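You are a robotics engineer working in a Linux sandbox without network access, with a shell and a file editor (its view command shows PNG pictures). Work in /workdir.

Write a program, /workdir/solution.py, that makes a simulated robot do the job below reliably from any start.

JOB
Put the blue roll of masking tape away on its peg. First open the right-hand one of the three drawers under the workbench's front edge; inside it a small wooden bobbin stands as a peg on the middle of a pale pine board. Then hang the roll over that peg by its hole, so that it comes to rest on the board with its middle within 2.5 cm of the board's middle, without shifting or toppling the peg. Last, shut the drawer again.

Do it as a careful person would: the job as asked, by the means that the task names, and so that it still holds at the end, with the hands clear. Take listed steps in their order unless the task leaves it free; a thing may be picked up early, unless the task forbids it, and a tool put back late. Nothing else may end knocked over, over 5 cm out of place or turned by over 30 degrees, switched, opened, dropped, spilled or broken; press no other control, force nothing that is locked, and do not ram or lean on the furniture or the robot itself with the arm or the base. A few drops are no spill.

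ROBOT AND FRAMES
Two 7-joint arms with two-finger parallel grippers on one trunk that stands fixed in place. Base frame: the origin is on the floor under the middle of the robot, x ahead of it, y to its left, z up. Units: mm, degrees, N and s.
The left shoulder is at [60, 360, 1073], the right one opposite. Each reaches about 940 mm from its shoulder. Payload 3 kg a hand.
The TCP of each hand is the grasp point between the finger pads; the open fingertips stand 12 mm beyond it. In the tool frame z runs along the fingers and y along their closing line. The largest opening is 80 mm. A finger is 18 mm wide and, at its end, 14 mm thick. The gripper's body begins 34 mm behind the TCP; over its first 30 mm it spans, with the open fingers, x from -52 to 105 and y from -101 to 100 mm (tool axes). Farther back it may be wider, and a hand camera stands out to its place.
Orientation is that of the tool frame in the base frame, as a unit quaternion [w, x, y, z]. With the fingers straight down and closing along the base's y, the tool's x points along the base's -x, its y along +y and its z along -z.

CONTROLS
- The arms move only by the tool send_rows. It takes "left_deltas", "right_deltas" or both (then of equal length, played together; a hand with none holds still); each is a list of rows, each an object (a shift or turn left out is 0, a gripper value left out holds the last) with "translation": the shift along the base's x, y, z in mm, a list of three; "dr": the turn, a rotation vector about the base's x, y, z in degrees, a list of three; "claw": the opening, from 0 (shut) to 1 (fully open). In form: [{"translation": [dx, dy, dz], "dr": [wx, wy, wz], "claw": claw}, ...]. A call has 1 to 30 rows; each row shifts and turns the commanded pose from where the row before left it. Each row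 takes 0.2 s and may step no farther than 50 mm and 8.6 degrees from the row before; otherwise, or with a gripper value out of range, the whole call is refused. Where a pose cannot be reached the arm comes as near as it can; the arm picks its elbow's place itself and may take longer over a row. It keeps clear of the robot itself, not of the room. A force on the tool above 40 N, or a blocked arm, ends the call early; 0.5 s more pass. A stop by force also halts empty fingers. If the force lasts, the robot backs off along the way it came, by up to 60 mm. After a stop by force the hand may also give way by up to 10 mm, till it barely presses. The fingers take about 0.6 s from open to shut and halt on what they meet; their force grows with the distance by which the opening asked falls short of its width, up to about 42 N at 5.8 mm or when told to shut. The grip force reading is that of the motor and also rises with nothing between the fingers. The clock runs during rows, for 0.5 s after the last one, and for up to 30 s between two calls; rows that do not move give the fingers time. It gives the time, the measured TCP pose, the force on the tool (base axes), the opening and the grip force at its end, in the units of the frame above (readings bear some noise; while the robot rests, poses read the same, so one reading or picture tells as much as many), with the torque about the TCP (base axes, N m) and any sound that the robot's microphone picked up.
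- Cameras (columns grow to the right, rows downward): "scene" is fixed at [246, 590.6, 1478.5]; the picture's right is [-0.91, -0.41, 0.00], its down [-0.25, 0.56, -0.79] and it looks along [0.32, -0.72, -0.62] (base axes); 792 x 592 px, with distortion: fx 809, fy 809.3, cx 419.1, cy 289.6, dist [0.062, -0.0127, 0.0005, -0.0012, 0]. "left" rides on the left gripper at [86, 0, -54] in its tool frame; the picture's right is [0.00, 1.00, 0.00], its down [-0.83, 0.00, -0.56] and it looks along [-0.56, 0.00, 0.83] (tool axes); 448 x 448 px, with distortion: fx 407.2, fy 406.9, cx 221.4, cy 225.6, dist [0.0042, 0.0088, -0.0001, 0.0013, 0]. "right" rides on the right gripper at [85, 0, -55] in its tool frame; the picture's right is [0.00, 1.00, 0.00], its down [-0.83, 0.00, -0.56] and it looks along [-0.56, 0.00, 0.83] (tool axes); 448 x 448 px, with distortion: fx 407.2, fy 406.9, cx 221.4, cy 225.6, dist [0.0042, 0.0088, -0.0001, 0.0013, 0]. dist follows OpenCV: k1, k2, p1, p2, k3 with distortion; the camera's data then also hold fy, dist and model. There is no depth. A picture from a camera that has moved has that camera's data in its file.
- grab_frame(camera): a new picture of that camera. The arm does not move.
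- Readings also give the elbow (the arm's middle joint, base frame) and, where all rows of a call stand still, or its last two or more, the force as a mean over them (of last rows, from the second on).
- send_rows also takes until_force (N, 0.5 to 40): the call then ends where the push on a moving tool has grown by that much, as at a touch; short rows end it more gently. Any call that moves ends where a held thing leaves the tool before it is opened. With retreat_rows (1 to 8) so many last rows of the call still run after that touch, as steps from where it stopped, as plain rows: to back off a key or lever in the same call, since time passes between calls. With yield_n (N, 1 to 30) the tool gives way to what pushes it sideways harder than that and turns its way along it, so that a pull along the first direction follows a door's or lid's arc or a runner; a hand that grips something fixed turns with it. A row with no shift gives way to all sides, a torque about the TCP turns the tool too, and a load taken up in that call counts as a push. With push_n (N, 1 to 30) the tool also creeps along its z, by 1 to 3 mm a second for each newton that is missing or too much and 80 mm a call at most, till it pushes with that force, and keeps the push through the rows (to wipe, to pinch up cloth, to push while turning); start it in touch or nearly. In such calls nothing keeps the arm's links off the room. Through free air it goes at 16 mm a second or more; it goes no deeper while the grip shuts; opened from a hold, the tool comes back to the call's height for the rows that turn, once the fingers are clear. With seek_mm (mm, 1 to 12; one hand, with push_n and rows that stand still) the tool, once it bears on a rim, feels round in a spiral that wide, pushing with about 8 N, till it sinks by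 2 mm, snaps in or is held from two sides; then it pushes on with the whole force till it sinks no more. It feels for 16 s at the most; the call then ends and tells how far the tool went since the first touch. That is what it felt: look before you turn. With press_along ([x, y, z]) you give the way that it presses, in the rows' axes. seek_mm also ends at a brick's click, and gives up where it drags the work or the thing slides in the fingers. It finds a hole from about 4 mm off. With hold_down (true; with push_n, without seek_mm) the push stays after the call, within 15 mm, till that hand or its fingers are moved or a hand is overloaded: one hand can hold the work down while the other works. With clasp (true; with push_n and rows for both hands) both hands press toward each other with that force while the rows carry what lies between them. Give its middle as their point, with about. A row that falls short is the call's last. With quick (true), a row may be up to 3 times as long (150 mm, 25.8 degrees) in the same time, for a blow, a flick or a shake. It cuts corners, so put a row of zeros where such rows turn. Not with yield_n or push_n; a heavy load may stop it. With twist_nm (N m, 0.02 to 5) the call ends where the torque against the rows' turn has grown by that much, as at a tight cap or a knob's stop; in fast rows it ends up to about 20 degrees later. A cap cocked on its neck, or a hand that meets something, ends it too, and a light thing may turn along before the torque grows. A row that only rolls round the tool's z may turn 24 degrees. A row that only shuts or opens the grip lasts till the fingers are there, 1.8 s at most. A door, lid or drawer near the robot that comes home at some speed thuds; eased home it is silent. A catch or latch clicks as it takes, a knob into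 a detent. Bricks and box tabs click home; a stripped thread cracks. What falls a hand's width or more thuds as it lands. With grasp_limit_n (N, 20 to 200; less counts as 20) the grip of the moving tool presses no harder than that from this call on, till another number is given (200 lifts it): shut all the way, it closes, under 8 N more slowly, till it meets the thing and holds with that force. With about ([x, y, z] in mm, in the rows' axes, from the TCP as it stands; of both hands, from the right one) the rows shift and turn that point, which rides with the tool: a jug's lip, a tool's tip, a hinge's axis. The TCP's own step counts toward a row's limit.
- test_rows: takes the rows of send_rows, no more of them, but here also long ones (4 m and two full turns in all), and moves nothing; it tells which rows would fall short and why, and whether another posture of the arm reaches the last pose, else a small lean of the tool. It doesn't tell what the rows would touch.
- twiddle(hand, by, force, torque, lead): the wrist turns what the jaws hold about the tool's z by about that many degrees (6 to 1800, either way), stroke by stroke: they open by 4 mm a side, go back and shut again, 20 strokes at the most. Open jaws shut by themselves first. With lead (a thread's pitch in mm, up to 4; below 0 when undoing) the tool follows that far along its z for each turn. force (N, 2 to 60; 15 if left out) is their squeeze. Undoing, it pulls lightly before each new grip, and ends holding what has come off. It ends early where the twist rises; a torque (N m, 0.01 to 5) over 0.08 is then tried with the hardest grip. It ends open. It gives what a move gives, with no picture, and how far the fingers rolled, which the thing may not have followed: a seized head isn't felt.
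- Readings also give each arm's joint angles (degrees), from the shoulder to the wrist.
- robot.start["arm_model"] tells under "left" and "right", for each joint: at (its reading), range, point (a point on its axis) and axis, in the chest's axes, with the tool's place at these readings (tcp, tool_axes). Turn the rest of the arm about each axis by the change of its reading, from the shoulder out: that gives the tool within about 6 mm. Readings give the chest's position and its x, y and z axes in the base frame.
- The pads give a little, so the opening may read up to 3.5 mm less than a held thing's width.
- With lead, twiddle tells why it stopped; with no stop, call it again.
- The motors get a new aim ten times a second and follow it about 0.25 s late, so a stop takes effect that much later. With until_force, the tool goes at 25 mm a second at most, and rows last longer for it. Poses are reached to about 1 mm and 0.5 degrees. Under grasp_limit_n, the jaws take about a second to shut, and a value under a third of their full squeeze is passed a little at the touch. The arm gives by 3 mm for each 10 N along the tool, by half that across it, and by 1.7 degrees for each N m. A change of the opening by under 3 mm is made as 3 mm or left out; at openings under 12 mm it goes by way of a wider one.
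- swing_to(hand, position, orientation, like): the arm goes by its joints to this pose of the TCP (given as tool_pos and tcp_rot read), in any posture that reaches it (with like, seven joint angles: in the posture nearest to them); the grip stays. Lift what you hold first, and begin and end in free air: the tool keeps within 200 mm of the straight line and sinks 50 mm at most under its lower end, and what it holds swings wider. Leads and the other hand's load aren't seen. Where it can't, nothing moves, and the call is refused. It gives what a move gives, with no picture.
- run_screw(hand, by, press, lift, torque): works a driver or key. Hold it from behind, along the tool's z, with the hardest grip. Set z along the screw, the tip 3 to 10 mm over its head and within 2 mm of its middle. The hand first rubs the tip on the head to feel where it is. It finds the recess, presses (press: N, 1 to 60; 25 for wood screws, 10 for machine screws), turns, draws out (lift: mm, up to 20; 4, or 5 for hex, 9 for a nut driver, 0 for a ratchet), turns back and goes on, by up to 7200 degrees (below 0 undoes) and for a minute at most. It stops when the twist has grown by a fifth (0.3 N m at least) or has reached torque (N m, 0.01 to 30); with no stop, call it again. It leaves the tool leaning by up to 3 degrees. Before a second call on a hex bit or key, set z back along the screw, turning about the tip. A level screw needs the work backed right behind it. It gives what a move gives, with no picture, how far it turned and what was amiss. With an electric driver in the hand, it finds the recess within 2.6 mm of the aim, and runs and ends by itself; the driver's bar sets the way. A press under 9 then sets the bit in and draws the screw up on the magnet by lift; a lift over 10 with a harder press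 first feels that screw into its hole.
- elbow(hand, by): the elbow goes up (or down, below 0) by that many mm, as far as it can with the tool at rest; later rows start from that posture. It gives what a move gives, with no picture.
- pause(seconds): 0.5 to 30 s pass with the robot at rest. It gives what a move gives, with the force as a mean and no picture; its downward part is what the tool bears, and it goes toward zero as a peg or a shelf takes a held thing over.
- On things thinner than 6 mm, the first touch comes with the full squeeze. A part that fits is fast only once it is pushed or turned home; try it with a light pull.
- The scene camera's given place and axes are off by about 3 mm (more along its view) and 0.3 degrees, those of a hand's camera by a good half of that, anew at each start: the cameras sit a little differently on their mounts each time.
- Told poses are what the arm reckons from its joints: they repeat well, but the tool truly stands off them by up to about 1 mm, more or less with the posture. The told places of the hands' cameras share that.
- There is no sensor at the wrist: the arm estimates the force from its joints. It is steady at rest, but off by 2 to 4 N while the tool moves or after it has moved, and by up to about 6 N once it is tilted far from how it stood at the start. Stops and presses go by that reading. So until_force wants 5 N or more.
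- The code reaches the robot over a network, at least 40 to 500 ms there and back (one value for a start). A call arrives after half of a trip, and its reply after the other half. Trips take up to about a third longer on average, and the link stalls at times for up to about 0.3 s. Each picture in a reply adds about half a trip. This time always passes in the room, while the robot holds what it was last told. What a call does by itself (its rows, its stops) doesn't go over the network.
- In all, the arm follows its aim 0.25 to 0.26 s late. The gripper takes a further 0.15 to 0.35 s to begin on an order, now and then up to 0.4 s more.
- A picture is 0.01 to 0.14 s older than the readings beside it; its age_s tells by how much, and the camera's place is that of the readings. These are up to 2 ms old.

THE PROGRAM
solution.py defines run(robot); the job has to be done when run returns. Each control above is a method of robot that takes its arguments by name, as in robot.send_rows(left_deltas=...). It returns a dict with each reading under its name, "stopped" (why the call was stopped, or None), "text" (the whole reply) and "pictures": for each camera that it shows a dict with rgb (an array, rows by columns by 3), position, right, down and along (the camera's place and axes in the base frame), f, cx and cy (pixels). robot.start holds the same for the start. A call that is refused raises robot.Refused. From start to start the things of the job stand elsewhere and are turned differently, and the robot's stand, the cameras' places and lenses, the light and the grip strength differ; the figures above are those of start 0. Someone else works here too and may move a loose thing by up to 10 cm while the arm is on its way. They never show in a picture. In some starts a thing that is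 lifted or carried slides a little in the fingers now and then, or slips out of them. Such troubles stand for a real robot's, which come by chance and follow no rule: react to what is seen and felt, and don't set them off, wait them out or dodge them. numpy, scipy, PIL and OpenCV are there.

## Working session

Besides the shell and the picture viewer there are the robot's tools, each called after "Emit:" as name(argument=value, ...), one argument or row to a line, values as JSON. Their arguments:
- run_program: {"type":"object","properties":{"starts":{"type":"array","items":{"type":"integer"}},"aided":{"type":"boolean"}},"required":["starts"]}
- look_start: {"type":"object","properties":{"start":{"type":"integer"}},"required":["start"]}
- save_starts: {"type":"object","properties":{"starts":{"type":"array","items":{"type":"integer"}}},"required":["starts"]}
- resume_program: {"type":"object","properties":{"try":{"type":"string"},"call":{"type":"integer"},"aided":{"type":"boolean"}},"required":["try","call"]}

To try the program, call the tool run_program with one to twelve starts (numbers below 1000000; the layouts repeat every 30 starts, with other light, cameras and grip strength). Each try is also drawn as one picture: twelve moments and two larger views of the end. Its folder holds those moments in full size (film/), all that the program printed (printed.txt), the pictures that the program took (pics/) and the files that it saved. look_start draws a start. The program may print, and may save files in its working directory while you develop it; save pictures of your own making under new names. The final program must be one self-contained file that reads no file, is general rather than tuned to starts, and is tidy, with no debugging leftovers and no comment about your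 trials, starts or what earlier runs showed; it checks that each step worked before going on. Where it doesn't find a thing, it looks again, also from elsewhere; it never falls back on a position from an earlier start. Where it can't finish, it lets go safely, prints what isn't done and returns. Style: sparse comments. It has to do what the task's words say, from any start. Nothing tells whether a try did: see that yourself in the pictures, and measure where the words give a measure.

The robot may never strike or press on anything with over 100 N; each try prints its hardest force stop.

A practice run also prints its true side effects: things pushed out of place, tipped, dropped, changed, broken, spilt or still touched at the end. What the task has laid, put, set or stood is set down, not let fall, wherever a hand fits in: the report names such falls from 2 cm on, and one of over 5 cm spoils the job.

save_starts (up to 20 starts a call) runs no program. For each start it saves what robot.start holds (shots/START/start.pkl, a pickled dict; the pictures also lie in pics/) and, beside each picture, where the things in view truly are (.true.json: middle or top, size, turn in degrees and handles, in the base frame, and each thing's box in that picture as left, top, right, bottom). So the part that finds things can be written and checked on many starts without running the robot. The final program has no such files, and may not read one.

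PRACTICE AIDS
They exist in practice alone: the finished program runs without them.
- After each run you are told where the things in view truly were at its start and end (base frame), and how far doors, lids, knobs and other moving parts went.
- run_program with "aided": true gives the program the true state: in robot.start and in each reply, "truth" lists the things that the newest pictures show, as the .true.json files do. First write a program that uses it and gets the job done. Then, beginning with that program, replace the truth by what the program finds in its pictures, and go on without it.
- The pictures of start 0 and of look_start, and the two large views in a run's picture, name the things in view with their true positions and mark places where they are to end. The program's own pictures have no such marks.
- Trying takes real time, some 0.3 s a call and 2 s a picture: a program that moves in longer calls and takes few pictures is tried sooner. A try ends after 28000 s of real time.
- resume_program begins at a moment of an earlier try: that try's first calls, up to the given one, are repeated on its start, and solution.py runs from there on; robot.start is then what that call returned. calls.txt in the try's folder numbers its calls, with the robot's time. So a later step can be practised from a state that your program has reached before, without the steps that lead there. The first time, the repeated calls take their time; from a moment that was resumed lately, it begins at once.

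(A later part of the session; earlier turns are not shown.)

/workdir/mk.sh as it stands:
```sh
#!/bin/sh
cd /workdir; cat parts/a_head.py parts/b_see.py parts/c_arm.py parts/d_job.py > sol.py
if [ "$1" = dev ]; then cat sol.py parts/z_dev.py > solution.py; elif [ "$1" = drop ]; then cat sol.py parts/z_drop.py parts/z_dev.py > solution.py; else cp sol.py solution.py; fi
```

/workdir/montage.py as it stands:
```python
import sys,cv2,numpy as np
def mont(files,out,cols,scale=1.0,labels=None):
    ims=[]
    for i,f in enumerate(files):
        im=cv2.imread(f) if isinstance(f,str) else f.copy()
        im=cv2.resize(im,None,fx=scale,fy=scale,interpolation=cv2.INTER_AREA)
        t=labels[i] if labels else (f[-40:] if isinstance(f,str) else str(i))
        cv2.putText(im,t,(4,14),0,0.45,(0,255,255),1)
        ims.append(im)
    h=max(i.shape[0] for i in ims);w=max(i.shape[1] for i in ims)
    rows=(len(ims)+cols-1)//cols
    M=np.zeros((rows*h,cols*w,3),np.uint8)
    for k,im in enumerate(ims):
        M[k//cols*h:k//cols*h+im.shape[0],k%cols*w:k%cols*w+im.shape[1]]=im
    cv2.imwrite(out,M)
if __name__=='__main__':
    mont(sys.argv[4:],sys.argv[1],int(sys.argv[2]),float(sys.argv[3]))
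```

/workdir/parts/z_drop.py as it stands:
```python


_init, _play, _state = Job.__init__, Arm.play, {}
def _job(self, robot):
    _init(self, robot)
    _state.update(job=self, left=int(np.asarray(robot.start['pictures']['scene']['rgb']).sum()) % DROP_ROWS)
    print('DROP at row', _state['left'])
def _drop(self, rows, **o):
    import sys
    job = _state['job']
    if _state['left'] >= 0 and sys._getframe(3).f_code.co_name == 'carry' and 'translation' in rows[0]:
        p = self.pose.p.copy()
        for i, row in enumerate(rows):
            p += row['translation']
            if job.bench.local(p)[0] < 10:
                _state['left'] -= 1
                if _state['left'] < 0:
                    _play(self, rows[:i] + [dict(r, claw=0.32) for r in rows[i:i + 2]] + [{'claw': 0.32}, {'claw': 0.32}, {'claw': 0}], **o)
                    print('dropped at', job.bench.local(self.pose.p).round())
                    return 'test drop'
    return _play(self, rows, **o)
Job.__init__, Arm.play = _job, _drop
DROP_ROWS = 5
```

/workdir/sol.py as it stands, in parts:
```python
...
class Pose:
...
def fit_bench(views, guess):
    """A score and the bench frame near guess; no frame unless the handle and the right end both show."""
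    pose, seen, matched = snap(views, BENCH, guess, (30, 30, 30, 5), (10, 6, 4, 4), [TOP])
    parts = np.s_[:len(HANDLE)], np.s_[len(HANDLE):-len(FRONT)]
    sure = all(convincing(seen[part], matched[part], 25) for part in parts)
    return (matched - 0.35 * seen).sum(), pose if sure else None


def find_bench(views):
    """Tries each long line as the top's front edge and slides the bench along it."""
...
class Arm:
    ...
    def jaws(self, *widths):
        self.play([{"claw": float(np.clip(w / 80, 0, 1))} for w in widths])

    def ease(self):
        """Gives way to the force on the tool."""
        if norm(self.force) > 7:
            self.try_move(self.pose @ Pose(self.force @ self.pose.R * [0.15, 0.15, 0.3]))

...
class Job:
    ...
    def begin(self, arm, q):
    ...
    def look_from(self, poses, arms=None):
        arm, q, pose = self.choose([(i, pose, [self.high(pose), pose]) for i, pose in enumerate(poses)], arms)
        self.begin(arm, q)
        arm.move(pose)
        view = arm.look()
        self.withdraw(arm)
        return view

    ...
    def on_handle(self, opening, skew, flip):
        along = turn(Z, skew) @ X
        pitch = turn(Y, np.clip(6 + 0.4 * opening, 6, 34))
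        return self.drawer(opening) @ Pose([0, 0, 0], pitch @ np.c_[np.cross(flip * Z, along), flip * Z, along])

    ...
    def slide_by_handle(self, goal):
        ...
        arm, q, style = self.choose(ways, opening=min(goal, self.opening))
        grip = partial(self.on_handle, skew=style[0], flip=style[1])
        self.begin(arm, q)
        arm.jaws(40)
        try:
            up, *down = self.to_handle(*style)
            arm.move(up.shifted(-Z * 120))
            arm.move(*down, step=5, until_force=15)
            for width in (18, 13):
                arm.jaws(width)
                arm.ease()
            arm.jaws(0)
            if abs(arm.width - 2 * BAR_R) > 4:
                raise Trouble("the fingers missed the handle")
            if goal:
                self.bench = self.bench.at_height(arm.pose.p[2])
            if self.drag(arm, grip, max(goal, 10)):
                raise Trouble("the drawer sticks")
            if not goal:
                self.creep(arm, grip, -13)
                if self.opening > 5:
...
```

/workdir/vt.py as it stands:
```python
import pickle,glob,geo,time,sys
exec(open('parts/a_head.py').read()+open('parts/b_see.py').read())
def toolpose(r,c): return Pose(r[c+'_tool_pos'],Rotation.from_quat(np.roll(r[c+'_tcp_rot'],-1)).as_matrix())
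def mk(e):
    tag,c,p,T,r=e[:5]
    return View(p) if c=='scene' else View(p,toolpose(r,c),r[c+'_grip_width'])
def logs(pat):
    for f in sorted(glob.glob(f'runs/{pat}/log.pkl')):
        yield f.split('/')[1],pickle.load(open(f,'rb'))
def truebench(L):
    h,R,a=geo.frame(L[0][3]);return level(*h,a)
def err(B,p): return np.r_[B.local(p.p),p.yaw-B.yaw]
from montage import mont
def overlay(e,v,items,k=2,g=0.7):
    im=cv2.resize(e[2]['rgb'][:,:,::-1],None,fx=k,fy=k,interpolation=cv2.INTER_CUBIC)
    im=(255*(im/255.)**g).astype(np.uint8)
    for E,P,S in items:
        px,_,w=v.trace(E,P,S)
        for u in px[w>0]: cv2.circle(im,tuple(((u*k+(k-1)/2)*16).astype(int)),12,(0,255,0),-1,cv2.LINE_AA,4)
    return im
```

```bash
cd /workdir && grep "slide_\|drag\|ease\|opening" runs/013_start59/moves.txt | sed 's/tape.*drawer/drawer/' | cut -c1-260 | head -100
```

```text
20.6 left begin<slide_by_handle [ 745.2  103.2 1045. ] F [-0.2 -0.4 -2.9] w 80.1 q [ -0.  24.  28. 104.  89.   3. -15.] 
22.3 left jaws<slide_by_handle [ 745.1  103.  1044.8] F [-0.5 -0.5 -2.3] w 40.0 q [  0.  24.  28. 104.  88.   4. -14.] 
24.1 left slide_by_handle<slide_to [746.1 102.8 924.9] F [ 0.  -0.5 -1.8] w 40.0 q [  5.  36.  21.  97. 123.   8. -52.] 
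31.1 left slide_by_handle<slide_to [745.8 102.8 778.8] F [ 0.  -0.3 -1.5] w 40.0 q [ 12.  51.  10.  90. 139.  18. -68.] 
37.4 left slide_by_handle<slide_to [800.3  59.1 719.6] F [-1.6  1.  -2.5] w 40.0 q [ 12.  71.   9.  76. 150.  50. -82.] 
39.3 left jaws<slide_by_handle [800.3  59.2 719.8] F [-1.7  1.2 -2.4] w 18.0 q [ 12.  71.   9.  76. 150.  50. -82.] 
40.8 left jaws<slide_by_handle [800.3  59.2 719.8] F [-1.6  1.2 -2.3] w 12.9 q [ 12.  71.   9.  76. 150.  50. -82.] 
42.4 left jaws<slide_by_handle [800.2  59.2 720.6] F [-1.6  0.8  0.3] w 9.9 q [ 12.  71.   9.  76. 150.  50. -82.] 
44.5 left drag<slide_by_handle [759.8  91.1 721.8] F [13.8 -9.2 -2.4] w 9.9 q [ 13.  61.   8.  84. 144.  26. -74.] 
46.8 left drag<slide_by_handle [708.6 131.7 722.5] F [17.2 -9.2 -0.3] w 9.9 q [ 11.  53.   7.  98. 145.  28. -76.] 
48.9 left drag<slide_by_handle [662.7 168.1 722.4] F [ 14.2 -10.1   0.8] w 9.7 q [  8.  47.   7. 110. 146.  33. -80.] 
50.0 left ease<slide_by_handle [662.7 168.1 722.4] F [ 6.  -5.1  6.6] w 9.7 q [  8.  47.   7. 110. 146.  33. -80.] 
52.0 left jaws<slide_by_handle [662.6 168.1 722.3] F [ 0.  -0.3 -1.6] w 39.8 q [  8.  47.   7. 110. 146.  33. -80.] 
53.3 left slide_by_handle<slide_to [640.5 187.5 733.2] F [ 1.3  0.1 -2.3] w 39.8 q [  7.  43.   6. 117. 145.  35. -81.] 
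56.0 left slide_by_handle<slide_to [ 643.1  184.6 1047.4] F [-0.2 -0.7 -2.1] w 39.8 q [  4.   3.  15. 128. 106.  16. -29.] 
59.7 left begin<slide_by_wall [ 699.2  139.6 1047. ] F [ 1.2 -1.6 -0.7] w 39.8 q [  16.   24.    4.   90.   -2.   67. -108.] 
61.2 left jaws<slide_by_wall [ 699.2  139.5 1047.3] F [ 1.2 -1.7 -0.6] w 59.7 q [  16.   24.    4.   90.   -2.   67. -108.] 
63.5 left slide_by_wall<slide_to [700.4 139.1 814.3] F [ 1.4 -0.9 -0.3] w 59.7 q [  17.   42.    2.   96.   -2.   42. -108.] 
66.3 left slide_by_wall<slide_to [698.9 139.7 772.5] F [ 1.  -1.2 -0.5] w 59.7 q [  18.   46.    1.   95.   -1.   38. -109.] 
68.6 left jaws<slide_by_wall [699.3 139.3 772.9] F [ 2.  -1.8 -0.1] w 21.9 q [  18.   46.    1.   95.   -1.   38. -109.] 
70.7 left drag<slide_by_wall [657.4 172.6 773.2] F [17.1 -9.  -0.6] w 21.9 q [  16.   40.    1.  109.   -2.   32. -110.] 
73.1 left drag<slide_by_wall [608.9 211.1 772.8] F [ 15.5 -11.6  -2.1] w 21.9 q [  14.   33.    1.  122.   -2.   25. -112.] 
75.3 left drag<slide_by_wall [562.1 247.8 772.7] F [ 15.8 -11.   -1.3] w 21.9 q [  11.   28.    2.  133.   -2.   19. -114.] 
78.8 left drag<creep [554.5 254.1 773. ] F [ 15.3 -10.4  -1.8] w 21.9 q [  10.   27.    2.  134.   -2.   19. -115.] 
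80.0 left ease<slide_by_wall [554.4 254.1 773. ] F [ 7.  -7.8 -1.9] w 21.9 q [  10.   27.    2.  134.   -2.   19. -115.] 
82.1 left jaws<slide_by_wall [554.4 254.1 772.9] F [ 1.4 -1.1 -1.9] w 60.0 q [  10.   27.    2.  134.   -2.   19. -115.] 
84.7 left slide_by_wall<slide_to [ 552.5  256.  1047. ] F [ 0.7 -2.2 -0.8] w 60.0 q [   8.   -6.    4.  129.    1.   57. -117.] 
91.3 right begin<check_opening [ 451.9  144.1 1047.6] F [ 0.6  0.5 -0.4] w 80.1 q [ 50.  17.   2. 100.  -1.  63.   1.] 
92.5 right check_opening<slide_to [ 451.9  144.1 1047.6] F [0.3 0.3 0. ] w 80.1 q [ 50.  17.   2. 100.  -1.  63.   1.] 
   picture 3 check_opening right drawer 358.7 peg None
   find_opening 361.5168785049433 (0.1 s)
165.4 left begin<slide_by_wall [ 555.   254.  1047.7] F [ 0.8 -0.4 -1.7] w 27.7 q [ 12.  -6.   0. 129.  -0.  57.  64.] 
166.9 left jaws<slide_by_wall [ 555.1  254.  1047.5] F [ 1.  -0.2 -1.9] w 59.7 q [ 12.  -6.   0. 129.  -0.  57.  64.] 
169.2 left slide_by_wall<slide_to [555.3 254.3 813.8] F [ 0.5 -0.2 -1.4] w 59.7 q [ 12.  21.   0. 136.  -0.  23.  64.] 
172.1 left slide_by_wall<slide_to [554.  253.9 772.9] F [ 1.4  0.  -1. ] w 59.7 q [ 12.  27.   0. 134.   0.  19.  64.] 
174.4 left jaws<slide_by_wall [554.3 253.7 773.1] F [ 2.7 -0.4  0.1] w 21.9 q [ 12.  27.   0. 134.   0.  19.  64.] 
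176.8 left drag<slide_by_wall [597.1 219.7 773.2] F [-13.2   8.2   4.1] w 21.9 q [ 14.  32.   0. 124.   0.  24.  66.] 
179.1 left drag<slide_by_wall [650.9 177.3 773. ] F [-13.    7.7   2.8] w 21.9 q [ 17.  39.   0. 110.   0.  31.  69.] 
181.4 left drag<slide_by_wall [698.7 139.3 773. ] F [-13.5   8.4   2.5] w 21.9 q [19. 46. -0. 95. -0. 38. 71.] 
182.5 left ease<slide_by_wall [698.7 139.3 773. ] F [-5.7  3.8 -2.6] w 21.9 q [19. 46. -0. 96. -0. 38. 71.] 
185.1 left jaws<slide_by_wall [698.8 139.3 773.1] F [ 0.6 -0.2 -1.8] w 60.0 q [19. 46. -0. 96. -0. 38. 71.] 
187.5 left slide_by_wall<slide_to [ 700.6  136.6 1049.6] F [ 1.8 -1.4 -1.4] w 60.0 q [20. 24. -1. 89. -0. 67. 71.] 
191.4 left begin<slide_by_handle [ 642.8  184.3 1047.8] F [ 1.7 -0.8 -1.5] w 60.0 q [ -8.   3.  28. 128. 106.  16. -30.] 
192.9 left jaws<slide_by_handle [ 642.9  184.1 1047.6] F [ 1.7 -0.5 -1.6] w 40.0 q [ -8.   3.  28. 128. 106.  16. -29.] 
194.6 left slide_by_handle<slide_to [642.9 183.9 927.8] F [-0.6  0.  -1. ] w 40.0 q [-10.  18.  27. 124. 132.  18. -63.] 
201.5 left slide_by_handle<slide_to [642.6 184.1 780.4] F [-0.2 -0.4 -1.2] w 40.0 q [ -4.  38.  18. 118. 144.  29. -83.] 
205.4 left slide_by_handle<slide_to [661.7 168.8 719.3] F [ 0.4  0.6 -0.7] w 40.0 q [ -1.  49.  15. 109. 146.  30. -86.] 
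206.9 left jaws<slide_by_handle [661.7 168.8 719.5] F [ 0.3  0.8 -0.9] w 18.0 q [ -1.  49.  15. 109. 146.  30. -86.] 
208.2 left jaws<slide_by_handle [662.1 168.7 720.4] F [0.8 0.  1.2] w 13.3 q [ -1.  48.  16. 109. 146.  30. -86.] 
209.6 left jaws<slide_by_handle [663.  167.9 721.7] F [ 0.   0.1 -0.9] w 9.7 q [ -1.  48.  16. 109. 146.  30. -86.] stopped in row 1 (left hand): the force on the tool passed its limit at 40 N (the readings are from after the stop) stops so far: 1, the hardest
210.9 left drag<slide_by_handle [666.5 165.7 719. ] F [-0.8  1.3 -3.8] w 10.5 q [ -0.  49.  15. 108. 146.  30. -86.] stopped in row 2 (left hand): the held thing left the tool stops so far: 1, the hardest at 40 N stopped in row 2 (left hand): the held thing le
212.5 left jaws<slide_by_handle [666.7 165.6 719.3] F [-0.3  0.9 -1.7] w 40.5 q [ -0.  49.  15. 108. 146.  29. -86.]  stops so far: 1, the hardest at 40 N
214.0 left slide_by_handle<slide_to [646.  182.3 736.9] F [ 0.1 -0.5 -2.6] w 40.5 q [ -2.  44.  15. 115. 146.  32. -86.]  stops so far: 1, the hardest at 40 N
216.7 left slide_by_handle<slide_to [ 645.9  181.9 1047.6] F [ 0.3 -1.4 -3.1] w 40.5 q [-11.   4.  31. 127. 106.  15. -29.]  stops so far: 1, the hardest at 40 N
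223.9 right begin<check_opening [ 600.1   25.7 1047.3] F [ 1.4 -0.6  0.7] w 80.1 q [ 36.  21.  -1.  93.   0.  65. -16.]  stops so far: 1, the hardest at 40 N
225.8 right check_opening<slide_to [ 598.9   27.5 1047.3] F [ 0.1 -0.2  0.2] w 80.1 q [ 36.  21.  -1.  93.   0.  66. -16.]  stops so far: 1, the hardest at 40 N
   picture 16 check_opening right drawer 174.4 peg [827.0, -106.0, 717.0]
   find_opening 177.00240095065814 (0.1 s)
233.3 left begin<slide_by_handle [ 646.4  181.9 1047.5] F [ 1.   0.3 -1.9] w 40.5 q [ -9.   4.  29. 127. 106.  15. -29.]  stops so far: 1, the hardest at 40 N
234.4 left jaws<slide_by_handle [ 646.3  181.9 1047.4] F [ 1.2  0.4 -2. ] w 40.5 q [ -9.   4.  29. 127. 106.  15. -29.]  stops so far: 1, the hardest at 40 N
236.1 left slide_by_handle<slide_to [645.3 181.9 927.4] F [-0.5 -0.4 -2.4] w 40.5 q [-10.  19.  28. 123. 133.  18. -65.]  stops so far: 1, the hardest at 40 N
243.1 left slide_by_handle<slide_to [645.8 181.6 780.2] F [ 0.5  0.  -1.3] w 40.5 q [ -4.  38.  18. 118. 145.  28. -84.]  stops so far: 1, the hardest at 40 N
247.0 left slide_by_handle<slide_to [665.  165.4 719. ] F [ 0.6  1.2 -2. ] w 40.5 q [ -1.  49.  16. 108. 146.  30. -87.]  stops so far: 1, the hardest at 40 N
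248.5 left jaws<slide_by_handle [665.  165.6 719.1] F [ 0.8  1.3 -1.7] w 18.4 q [ -1.  49.  16. 108. 146.  30. -87.]  stops so far: 1, the hardest at 40 N
249.8 left jaws<slide_by_handle [665.  165.6 719.1] F [ 0.8  1.3 -1.7] w 13.4 q [ -1.  49.  16. 108. 146.  30. -87.]  stops so far: 1, the hardest at 40 N
251.4 left jaws<slide_by_handle [665.1 165.5 719.4] F [ 1.1  1.  -0.8] w 9.7 q [ -1.  49.  16. 108. 146.  30. -87.]  stops so far: 1, the hardest at 40 N
253.5 left drag<slide_by_handle [701.7 136.7 719.4] F [-13.7   7.5   3.6] w 9.7 q [  2.  54.  16.  98. 145.  24. -84.]  stops so far: 1, the hardest at 40 N
255.8 left drag<slide_by_handle [748.9  99.2 719.6] F [-14.8   8.4   4.4] w 9.7 q [  6.  61.  17.  84. 144.  20. -81.]  stops so far: 1, the hardest at 40 N
257.9 left drag<slide_by_handle [792.3  64.7 719.8] F [-16.5   8.6   4.1] w 9.9 q [  5.  70.  18.  77. 146.  44. -87.]  stops so far: 1, the hardest at 40 N
263.2 left drag<creep [804.1  55.6 720.1] F [-1.9  2.1 -1.5] w 9.7 q [  6.  73.  18.  73. 145.  45. -86.] stopped in row 22 (left hand): the force on the tool changed by as much as was asked heard: thud stops so far: 1, the hardest at 40 N stopped in row 22 (l
264.8 left jaws<slide_by_handle [803.6  54.7 721.1] F [-0.3  0.6 -2. ] w 39.8 q [  6.  73.  18.  73. 144.  46. -86.]  stops so far: 1, the hardest at 40 N
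266.9 left slide_by_handle<slide_to [745.1 103.1 720. ] F [ 1.6 -0.5 -1.7] w 39.8 q [  6.  60.  16.  84. 142.  18. -79.]  stops so far: 1, the hardest at 40 N
269.8 left slide_by_handle<slide_to [ 745.4  103.1 1049.2] F [ 0.6 -0.6 -1. ] w 39.8 q [-26.  48.  70.  89. 110. -23. -61.]  stops so far: 1, the hardest at 40 N
277.7 right begin<check_opening [ 612.3   15.4 1047.7] F [ 0.2 -0.8  0.1] w 80.1 q [ 33.  22.   1.  92.  -1.  66. -17.]  stops so far: 1, the hardest at 40 N
279.6 right check_opening<slide_to [ 613.3   16.9 1047.2] F [0.8 0.6 0.4] w 80.1 q [ 33.  23.   1.  91.  -1.  67. -17.]  stops so far: 1, the hardest at 40 N
   picture 17 check_opening right drawer -0.0 peg [964.0, -214.0, 717.0]
   find_opening 3.749004260256889 (0.1 s)
```

```bash
cd /workdir && cat > t15.py <<'E'
import re,glob,numpy as np
np.set_printoptions(precision=1,suppress=True,linewidth=200)
def P(l): return np.array(re.findall(r'\[([^\]]*)\]',l)[0].split(),float),np.array(re.findall(r'\[([^\]]*)\]',l)[1].split(),float)
A=[];B=[]
for f in sorted(glob.glob('runs/01[0-9]*/moves.txt')):
    L=[l for l in open(f) if l[0].isdigit()];o=[]
    for i,l in enumerate(L):
        if 'jaws<slide_by_handle' in l and 16<float(l.split(' w ')[1].split()[0])<20:
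            k=i
            while 'drag' not in L[k+1] and ('jaws' in L[k+1] or 'ease' in L[k+1]) and float(L[k+1].split(' w ')[1].split()[0])<20:k+=1
            (p0,f0),(p1,f1)=P(L[i-1]),P(L[k]);o.append((p1[2]-p0[2]+.15*(f1[2]-f0[2]),p0[2],p1[2],any('passed' in x for x in L[i:k+1]),k-i+1))
    if len(o)>1:
        A.append(o[0][0]);B.append((o[1][0],o[1][1]-o[0][2]));print(f[5:17],'open %.1f %s %d'%(o[0][0],'STOP'*o[0][3],o[0][4]),' shut %.1f arrive %.1f %s %d'%(o[1][0],o[1][1]-o[0][2],'STOP'*o[1][3],o[1][4]))
print(np.mean(A),np.std(A),np.mean(B,0),np.std(B,0))
E
python t15.py; grep -c thud runs/013*/moves.txt
```

```text
010_start1/m open -0.7  3  shut 2.2 arrive -0.4  3
010_start10/ open 0.8  3  shut 2.3 arrive 0.5  3
010_start11/ open 1.1  3  shut 1.5 arrive -1.3  3
010_start15/ open 0.7  3  shut 2.2 arrive -1.7 STOP 3
010_start2/m open -4.0  3  shut 2.0 arrive 0.3  3
010_start27/ open 0.3  3  shut 2.7 arrive -1.6  3
010_start28/ open 1.1  3  shut 1.0 arrive -0.1  3
012_start11/ open 1.4  3  shut 1.8 arrive -1.0  3
012_start17/ open -1.1  3  shut 2.4 arrive -1.2  3
012_start2/m open -4.3  3  shut 2.7 arrive -1.1  3
012_start21/ open 1.1  3  shut 4.1 arrive -1.1  3
012_start28/ open -1.7  3  shut 2.3 arrive -0.8  3
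012_start3/m open 2.2  4  shut 2.5 arrive -0.9  3
012_start5/m open 4.1  3  shut 3.0 arrive -0.8  3
012_start6/m open -2.6  3  shut 2.5 arrive -0.7  4
012_start7/m open -0.1  3  shut 3.8 arrive -0.9  3
012_start8/m open -0.7  3  shut 2.4 arrive -0.6  3
013_start37/ open -0.1  3  shut 2.7 arrive -1.1  3
013_start39/ open -0.2  4  shut 3.5 arrive -0.5  3
013_start42/ open 0.0  3  shut 2.7 arrive -1.0  3
013_start44/ open -0.1  3  shut 3.8 arrive -1.2  3
013_start46/ open 2.2  3  shut 2.4 arrive -1.0  3
013_start47/ open 10.3  4  shut 2.6 arrive -1.7  3
013_start49/ open 0.2  3  shut 2.3 arrive -0.3  3
013_start53/ open -0.7  3  shut 3.2 arrive -1.8  3
013_start54/ open -2.0  5  shut 2.6 arrive -0.7  3
013_start56/ open 0.5  3  shut 2.9 arrive -0.7  3
013_start57/ open -5.1  4  shut 1.2 arrive 0.2  3
013_start59/ open 1.4  3  shut 2.4 arrive -1.3 STOP 3
0.1377586206896606 2.7447349555501326 [ 2.5 -0.8] [0.7 0.6]
runs/013_start37/moves.txt:0
runs/013_start39/moves.txt:1
runs/013_start42/moves.txt:0
runs/013_start44/moves.txt:1
runs/013_start46/moves.txt:0
runs/013_start47/moves.txt:0
runs/013_start49/moves.txt:0
runs/013_start53/moves.txt:1
runs/013_start54/moves.txt:0
runs/013_start56/moves.txt:1
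runs/013_start57/moves.txt:1
runs/013_start59/moves.txt:1
```

```bash
cd /workdir && sed -n 1,26p runs/013_start47/moves.txt | cut -c1-170; cat > t16.py <<'E'
from vt import *
np.set_printoptions(precision=1,suppress=True,linewidth=200)
E=[]
for n,L in logs(sys.argv[1]):
    try: b=truebench(L)
    except Exception: continue
    V=[mk(e) for e in L if e[0]=='locate_bench']
    g=find_bench(V[:-1][-4:]);s,p=fit_bench(V[-5:],g);s2,p2=fit_bench(V[-1:],p)
    E.append(err(b,p));print(n,len(V),err(b,g),err(b,p),[e[1] for e in L if e[0]=='locate_bench'][-1],flush=True)
print(np.mean(E,0),np.std(E,0))
E
OMP_NUM_THREADS=1 python t16.py '013*' > /tmp/a.txt & OMP_NUM_THREADS=1 python t16.py '012*' >/tmp/b.txt; wait; cat /tmp/a.txt /tmp/b.txt; grep thud runs/013*/moves.txt | cut -c1-110
```

```text
2.3 left locate_bench<open_drawer [ 400.3  210.  1179.6] F [ 0.8 -1.   0.3] w 80.0 q [ 13. -35.   9. 135.   5.  79.   4.] 
4.2 right locate_bench<open_drawer [ 399.5 -210.1 1179.9] F [-0.3  0.  -0.8] w 80.0 q [ 16. -35.   6. 136.   4.  79.   5.] 
   picture 0 locate_bench left tape [845.0, 183.0, 880.0] 0 drawer 0.0 peg None
   picture 1 locate_bench right tape [845.0, 183.0, 880.0] 0 drawer 0.0 peg None
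   find_bench [665.5  24.2 723.5] yaw 2.0 tilt 0.0 (1.8 s)
9.1 left park<begin [ 400.2  500.3 1129.8] F [ 0.2 -0.9  0.9] w 80.0 q [-22. -34.  -0. 143.   0.  72. -22.] 
11.6 right begin<locate_bench [ 504.8   18.6 1050.3] F [-0.9 -0.7  0.6] w 80.0 q [ 38.   0.   5. 128. -29.  36.  63.] 
13.2 right locate_bench<open_drawer [505.7  18.1 913.2] F [-0.4 -0.4  0.1] w 80.0 q [ 42.  15.  -3. 130. -47.  20.  80.] 
   picture 2 locate_bench right tape [845.0, 183.0, 880.0] 0 drawer 0.0 peg None
15.6 right withdraw<locate_bench [ 505.5   17.8 1051.4] F [ 0.5  0.1 -2. ] w 80.0 q [ 40.  -0.   2. 128. -29.  35.  62.] 
18.3 right begin<slide_by_handle [ 595.7   21.3 1050. ] F [-1.4 -0.8 -0.5] w 80.0 q [ 38.  10.  -1. 120. -89.  28.  21.] 
19.7 right jaws<slide_by_handle [ 595.7   21.3 1050. ] F [-1.6 -0.7 -0.6] w 40.0 q [ 38.  10.  -1. 120. -89.  28.  21.] 
21.4 right slide_by_handle<slide_to [595.6  22.6 931.5] F [ 0.  -0.4 -0.6] w 40.0 q [  41.   22.   -3.  118. -107.   30.   42.] 
28.2 right slide_by_handle<slide_to [595.9  21.7 780.3] F [0.  0.8 1.3] w 40.0 q [  40.   41.   -1.  110. -121.   36.   61.] 
34.4 right slide_by_handle<slide_to [665.7  24.8 720.5] F [-0.7  0.5 -0.8] w 40.0 q [  46.   62.   -6.   95. -134.   64.   77.] 
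35.8 right jaws<slide_by_handle [666.5  24.9 724.2] F [-1.  -0.5  5.7] w 19.5 q [  46.   62.   -6.   95. -134.   64.   77.] 
37.2 right jaws<slide_by_handle [667.3  24.8 726.3] F [-2.7 -1.2  9.9] w 15.2 q [  46.   62.   -6.   95. -134.   64.   77.] 
38.2 right ease<slide_by_handle [667.3  24.8 726.6] F [-0.2  0.7  7.3] w 14.5 q [  46.   62.   -6.   95. -134.   64.   77.] 
39.6 right jaws<slide_by_handle [667.6  25.2 728.8] F [-2.  -0.6 12.5] w 9.8 q [  46.   62.   -6.   95. -133.   64.   77.] 
41.6 right drag<slide_by_handle [612.6  23.1 726.3] F [11.9  2.1  3.7] w 10.0 q [  41.   51.   -2.  103. -127.   41.   67.] 
43.8 right drag<slide_by_handle [549.   20.7 725.8] F [11.3  3.1  0.5] w 9.8 q [  43.   45.    0.  113. -124.   42.   68.] 
45.8 right drag<slide_by_handle [492.7  18.7 725.7] F [11.8  2.1  0.6] w 9.8 q [  46.   42.    2.  121. -123.   46.   71.] 
46.9 right ease<slide_by_handle [492.7  18.7 725.7] F [ 5.9 -2.   6. ] w 9.8 q [  47.   42.    1.  121. -122.   46.   72.] 
48.7 right jaws<slide_by_handle [490.9  18.8 724.4] F [-1.2 -0.7 -2.9] w 39.0 q [  47.   42.    1.  121. -122.   46.   72.] 
50.1 right slide_by_handle<slide_to [464.6  17.3 744.7] F [ 1.  -0.5 -1.2] w 39.8 q [  48.   37.    2.  126. -121.   47.   73.] 
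52.7 right slide_by_handle<slide_to [ 465.4   16.9 1055.1] F [ 0.   0.5 -1.4] w 39.8 q [ 45.  -6.   4. 138. -86.  37.  26.] 
013_start37 3 [ 0.5  1.  -1.6 -0.2] [ 0.4  1.2 -0.8 -0.1] left
013_start39 3 [ 1.8  0.9 -2.8 -0. ] [ 1.   0.6 -1.8  0. ] left
013_start42 3 [ 2.6  2.  -4.5 -0.1] [-0.4  0.9 -0.8 -0.1] left
013_start44 3 [ 2.2 -0.1 -5.6 -0.1] [-0.6  0.3 -1.  -0. ] right
013_start46 3 [ 0.7  2.4 -3.4 -0. ] [ 0.1  2.3 -2.9  0. ] right
013_start47 3 [ 4.3 -4.  -5.5 -0.1] [ 4.5 -4.  -5.8 -0.2] right
013_start49 3 [-4.2 -1.3  3.2  0.4] [-2.8 -1.4 -0.9  0.1] left
013_start53 3 [ 1.7 -2.3 -2.   0.2] [ 0.3 -2.  -0.2  0.3] right
013_start54 3 [ 2.7  2.1 -2.1  0.3] [ 1.9  2.  -0.8  0.3] left
013_start56 3 [ 0.8 -3.  -3.3 -0. ] [-0.7 -3.  -0.7  0.1] left
013_start57 3 [-1.2  0.1  1.8  0.6] [-1.3  0.   2.9  0.7] right
013_start59 3 [-0.5  2.8 -1.3  0. ] [-0.6  2.6 -1.9  0.1] left
[ 0.2 -0.  -1.2  0.1] [1.7 2.  1.9 0.2]
012_start0 3 [-6.3  8.   9.5  0.3] [-5.6  7.4  8.3  0.3] left
012_start11 3 [ 5.3  2.1 -5.2 -0.2] [ 2.8  2.4 -1.4 -0.1] left
012_start17 3 [ 0.8  0.8 -2.2 -0.2] [-0.9  1.1  0.4 -0.1] left
012_start2 3 [-2.7 -0.8  2.1  0.2] [-2.2 -1.   2.1  0.2] right
012_start20 3 [-1.   2.2 -1.4  0. ] [-2.   2.4  0.4  0.1] right
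012_start21 3 [-3.5  1.1 -1.1 -0. ] [-3.2  0.7 -1.7 -0. ] left
012_start28 3 [-0.2 -0.4  0.1 -0.2] [ 0.6 -0.7 -0.7 -0.2] right
012_start3 3 [ 4.2 -1.2 -4.9  0.2] [ 3.  -0.1 -3.7  0.2] left
012_start5 3 [-0.2  1.7  0.6  0.1] [ 1.   1.2 -1.6  0.1] left
012_start6 3 [-2.9 -1.1  1.7  0.1] [-2.2 -1.4  0.7  0.1] right
012_start7 3 [-3.1  4.  -3.3 -0.2] [-3.4 10.7 -0.6  0.1] left
012_start8 3 [ 1.8  0.6 -0.7 -0.1] [ 1.6  0.4 -0.8 -0. ] right
[-0.9  1.9  0.1  0. ] [2.6 3.4 2.8 0.1]
runs/013_start39/moves.txt:185.1 right drag<creep [662.5 -22.2 719.2] F [0.  0.4 2.6] w 9.9 q [  48.   60.  -1
runs/013_start44/moves.txt:216.8 right drag<creep [639.4  28.5 716.9] F [ 1.2  2.5 -3. ] w 9.9 q [  45.   61. 
runs/013_start53/moves.txt:201.0 right drag<creep [621.2  88.6 714.2] F [-0.6  0.5  0.6] w 9.8 q [  52.   64. 
runs/013_start56/moves.txt:212.3 right drag<creep [661.5  -3.7 715.4] F [ 3.5  1.2 -2. ] w 9.9 q [ 47.  75.   
runs/013_start57/moves.txt:155.1 right carry<move_roll [464.8 125.6 880.4] F [-2.3 -2.7  3. ] w 0.0 q [ 24.  2
runs/013_start59/moves.txt:263.2 left drag<creep [804.1  55.6 720.1] F [-1.9  2.1 -1.5] w 9.7 q [  6.  73.  18
```

```bash
cd /workdir && python - <<'E'
def rep(a,b):
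    global s
    assert s.count(a)==1,(a,s.count(a))
    s=s.replace(a,b)
s=open('parts/d_job.py').read()
rep("@ Pose([0, 0, 0], pitch @ np.c_","@ Pose(3 * X, pitch @ np.c_")
rep('''        self.begin(arm, q)
        arm.jaws(40)
''','''        wide, *stages = (52, 32, 24, 18, 13) if self.opening < 70 else (36, 18, 13)
        self.begin(arm, q)
        arm.jaws(wide)
''')
rep("for width in (18, 13):","for width in stages:")
rep('''            arm.ease()
            arm.jaws(40)
''','''            arm.ease()
            arm.jaws(wide)
''')
open('parts/d_job.py','w').write(s)
E
sed -i 's/^DROP_ROWS = .*/DROP_ROWS = 14/' parts/z_drop.py; ./mk.sh drop; python -c "import solution"; sed -n '/^# The job/,$p' sol.py | sed -n '225,420p'
```

```text
        self.drag(arm, grip, goal, step, until_force=float(np.clip(self.friction + 8 - applied, 5, 40)))

    def slide_by_handle(self, goal):
        ways = [(abs(style[0]) / 5, style,
                 self.to_handle(*style) + [self.on_handle(o, *style) for o in np.linspace(self.opening, goal, 4)])
                for style in ((0, 1), (0, -1), (-20, 1), (20, -1), (-35, 1), (35, -1))]
        arm, q, style = self.choose(ways, opening=min(goal, self.opening))
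        grip = partial(self.on_handle, skew=style[0], flip=style[1])
        wide, *stages = (52, 32, 24, 18, 13) if self.opening < 70 else (36, 18, 13)
        self.begin(arm, q)
        arm.jaws(wide)
        try:
            up, *down = self.to_handle(*style)
            arm.move(up.shifted(-Z * 120))
            arm.move(*down, step=5, until_force=15)
            for width in stages:
                arm.jaws(width)
                arm.ease()
            arm.jaws(0)
            if abs(arm.width - 2 * BAR_R) > 4:
                raise Trouble("the fingers missed the handle")
            if goal:
                self.bench = self.bench.at_height(arm.pose.p[2])
            if self.drag(arm, grip, max(goal, 10)):
                raise Trouble("the drawer sticks")
            if not goal:
                self.creep(arm, grip, -13)
                if self.opening > 5:
                    raise Trouble("the drawer did not come home")
                self.opening = 0.0
        finally:
            arm.ease()
            arm.jaws(wide)
            up, *near, _ = self.to_handle(*style)
            arm.try_move(*near[::-1], step=15)
            arm.move(up)

    def slide_by_wall(self, goal):
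        ways = []
        for y, yaw in product((0, -100, 100), (90, -90)):
            grip = partial(self.on_wall, y=y, yaw=yaw)
            first, last = grip(self.opening), grip(goal)
            ways.append((abs(y) / 50, grip, [self.high(first), first, last, self.high(last)]))
        arm, q, grip = self.choose(ways, opening=min(goal, self.opening))
        self.begin(arm, q)
        arm.jaws(60)
        try:
            arm.move(grip(self.opening).shifted(Z * 40))
            arm.move(grip(self.opening), step=5, until_force=10)
            arm.jaws(38, 33, 28, 0)
            if not 10 < arm.width < 27:
                raise Trouble("the fingers missed the drawer's front")
            if self.drag(arm, grip, min(goal, WIDE_OPEN - 10)):
                raise Trouble("the drawer sticks")
            if goal > WIDE_OPEN - 10:
                self.creep(arm, grip, goal)
        finally:
            arm.ease()
            arm.jaws(60)
            arm.move(self.high(arm.pose))

    def slide_to(self, goal):
        reason = "the drawer did not stay where it was put"
        for _ in range(3):
            try:
                if goal:
                    if self.opening < HALF_OPEN - 20:
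                        self.slide_by_handle(HALF_OPEN)
                    self.slide_by_wall(goal)
                else:
                    if self.opening > HALF_OPEN + 10:
                        self.slide_by_wall(HALF_OPEN)
                    self.slide_by_handle(0)
            except Trouble as trouble:
                reason = trouble
                print(f"Looking at the drawer again: {trouble}.")
            self.check_opening()
            if abs(self.opening - goal) < (12 if goal else 1):
                return
        raise Trouble(reason)

    def open_drawer(self):
        self.locate_bench()
        corners = [[x, side * y, 0] for x, y in ((-BAR_R, POST_Y), (FACE_X, FACE_Y)) for side in (-1, 1)]
        goal = WIDE_OPEN
        while goal > HALF_OPEN and gap_to_box(self.drawer(goal)(corners), 0, *STAND) < 12:
            goal -= 2
        self.slide_to(goal)

    def shut_drawer(self):
        self.board = self.peg = None
        self.slide_to(0)

    # The roll: held by its wall on the side that faces the drawer's middle

    @property
    def grip_side(self):
        return 1 if self.bench.local(self.peg.p)[1] < 0 else -1

    def on_peg(self):
        """Ends for the roll as (cost, pose); each leaves room for the inner finger beside the peg."""
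        x, y, z = self.bench.local(self.peg.p)
        ends = []
        for yaw, short in ((0, 0), (10, 2), (-10, 0), (-21, -3), (21, 3), (21, 8), (21, 13), (30, 13), (21, 16)):
            aside = self.grip_side * min(9, 19 - short)
            end = level(x - short, y + aside, z + ROLL_H / 2, self.grip_side * yaw)
            ends.append((abs(yaw) / 6 + max(short - 3, 0), self.bench @ end))
        return ends

    def on_top(self):
        ends = []
        for y, yaw, slant in product((0, -120, 120), range(-135, 181, 45), (0, -25, 25)):
            end = Pose([80, y, TOP_Z], turn(Z, yaw) @ turn(Y, slant))
            ends.append((abs(y) / 50 + abs(yaw) / 30 + abs(slant) / 3, self.bench @ end.shifted(Z * half_height(end))))
        return ends

    def routes(self, tool, hold, ends):
        """For each end its cost and the tool's poses on a low way there, passing the top's edge well off the peg."""
        def passage(place):
            return TOP_Z + 20 if place[2] > TOP_Z else BOARD_Z + PEG_H + 26

        start, grip = tool @ hold, hold.inverse()
        a = self.bench.local(start.p)
        lifted = self.raised(tool, passage(a) + half_height(start) - a[2])
        for cost, end in ends:
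            b = self.bench.local(end.p)
            places = [[b[0], b[1], passage(b)]]
            if passage(a) != passage(b):
                x = min(a[0], b[0], -ROLL_R - 20)
                y = self.bench.local(self.peg.p)[1] + self.grip_side * 120
                places = [[x, y, passage(a)], [x, y, passage(b)]] + places
            rolls = [Pose(self.bench(place) + Z * half_height(end), end.R) for place in places] + [end]
            yield cost, [lifted] + [roll @ grip for roll in rolls]

    def plan_pick(self, roll, ends, styles, least_gap):
        grips = []
        for side, spin, lean in styles:
            depth = max(7 - abs(lean) / 8, 3)
            hold = fingers_down(0, side * (ROLL_R + HOLE_R) / 2, ROLL_H / 2 - depth, lean=lean).inverse()
            grip = roll @ level(0, 0, 0, spin) @ hold.inverse()
            near = grip @ Pose(-Z * 100)
            if all(norm(grip([-27 * Y, 27 * Y]) - spot).min() > 34 for spot in self.no_room + [self.peg(25 * Z)]):
                cost = abs(lean - 12) / 4
                rank = cost - comfort(0, self.clearance(hand_balls(near, grip)))
                grips.append((rank, cost, spin, hold, [self.high(near), near, grip]))
        ways = []
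        for _, cost, spin, hold, approach in sorted(grips, key=lambda grip: grip[0])[:80]:
            for end_cost, carried in self.routes(approach[-1], hold, ends):
                twist = norm(approach[-1].way_to(carried[-1])[1])
                if twist < 125:
                    ways.append((cost + end_cost + twist / 15, (spin, hold), approach + carried))
        return self.choose(ways, least_gap=least_gap)

    def pick(self, arm, roll, spin, hold):
        """Closes in on the roll, looking again until it lies still, and grips it."""
        planned, gaps = roll, [100, 40]
        grip = level(0, 0, 0, spin) @ hold.inverse()
        arm.jaws(42)
        for _ in range(6):
            arm.move(roll @ grip @ Pose(-Z * gaps[0]), step=25)
            before = roll
            roll = find_roll(self.side_views + [arm.look()], self.bench, 0.6 if self.side_views else 0.75)
            if not roll or not roll.near(planned, 35, 12):
                self.stray = roll
                raise Trouble("the roll is no longer where it was")
            if roll.near(before, 3, 6):
                gaps.pop(0)
            if not gaps:
                break
        else:
            raise Trouble("the roll does not lie still")
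        goal = roll @ grip
        arm.try_move(goal, step=5, until_force=8)
        if not arm.pose.near(goal, 5, 5):
            self.no_room.append(goal(-27 * np.sign(hold.p[1]) * Y))
            raise Trouble("the fingers met something on the way to the roll")
        arm.jaws(28, 0)

    def check_hold(self, arm, hold):
        """The roll's pose in the tool frame, as the hand's camera sees it."""
        roll = arm.width > 10 and find_held_roll(arm.look(), arm.pose @ hold)
        if not roll or roll.local(arm.pose.p)[2] > ROLL_H / 2 + 16:
            raise Trouble("the roll is not in the fingers")
        return arm.pose.inverse() @ roll

    def plan_carry(self, arm, hold, ends):
        ways = [(cost, poses, poses) for cost, poses in self.routes(arm.pose, hold, ends)]
        return self.choose(ways, [arm], from_here=True, least_gap=3)[2]

    def touch_down(self, arm, end):
        arm.try_move(end.shifted(Z * 9), step=4, until_force=7)
        for force in (5, 8):
            stopped = arm.try_move(end.shifted(-Z * 10), step=1, until_force=force)
            if arm.width < 10:
                raise Trouble("the roll is not in the fingers")
            if not stopped or arm.pose.p[2] < end.p[2] + 6:
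```

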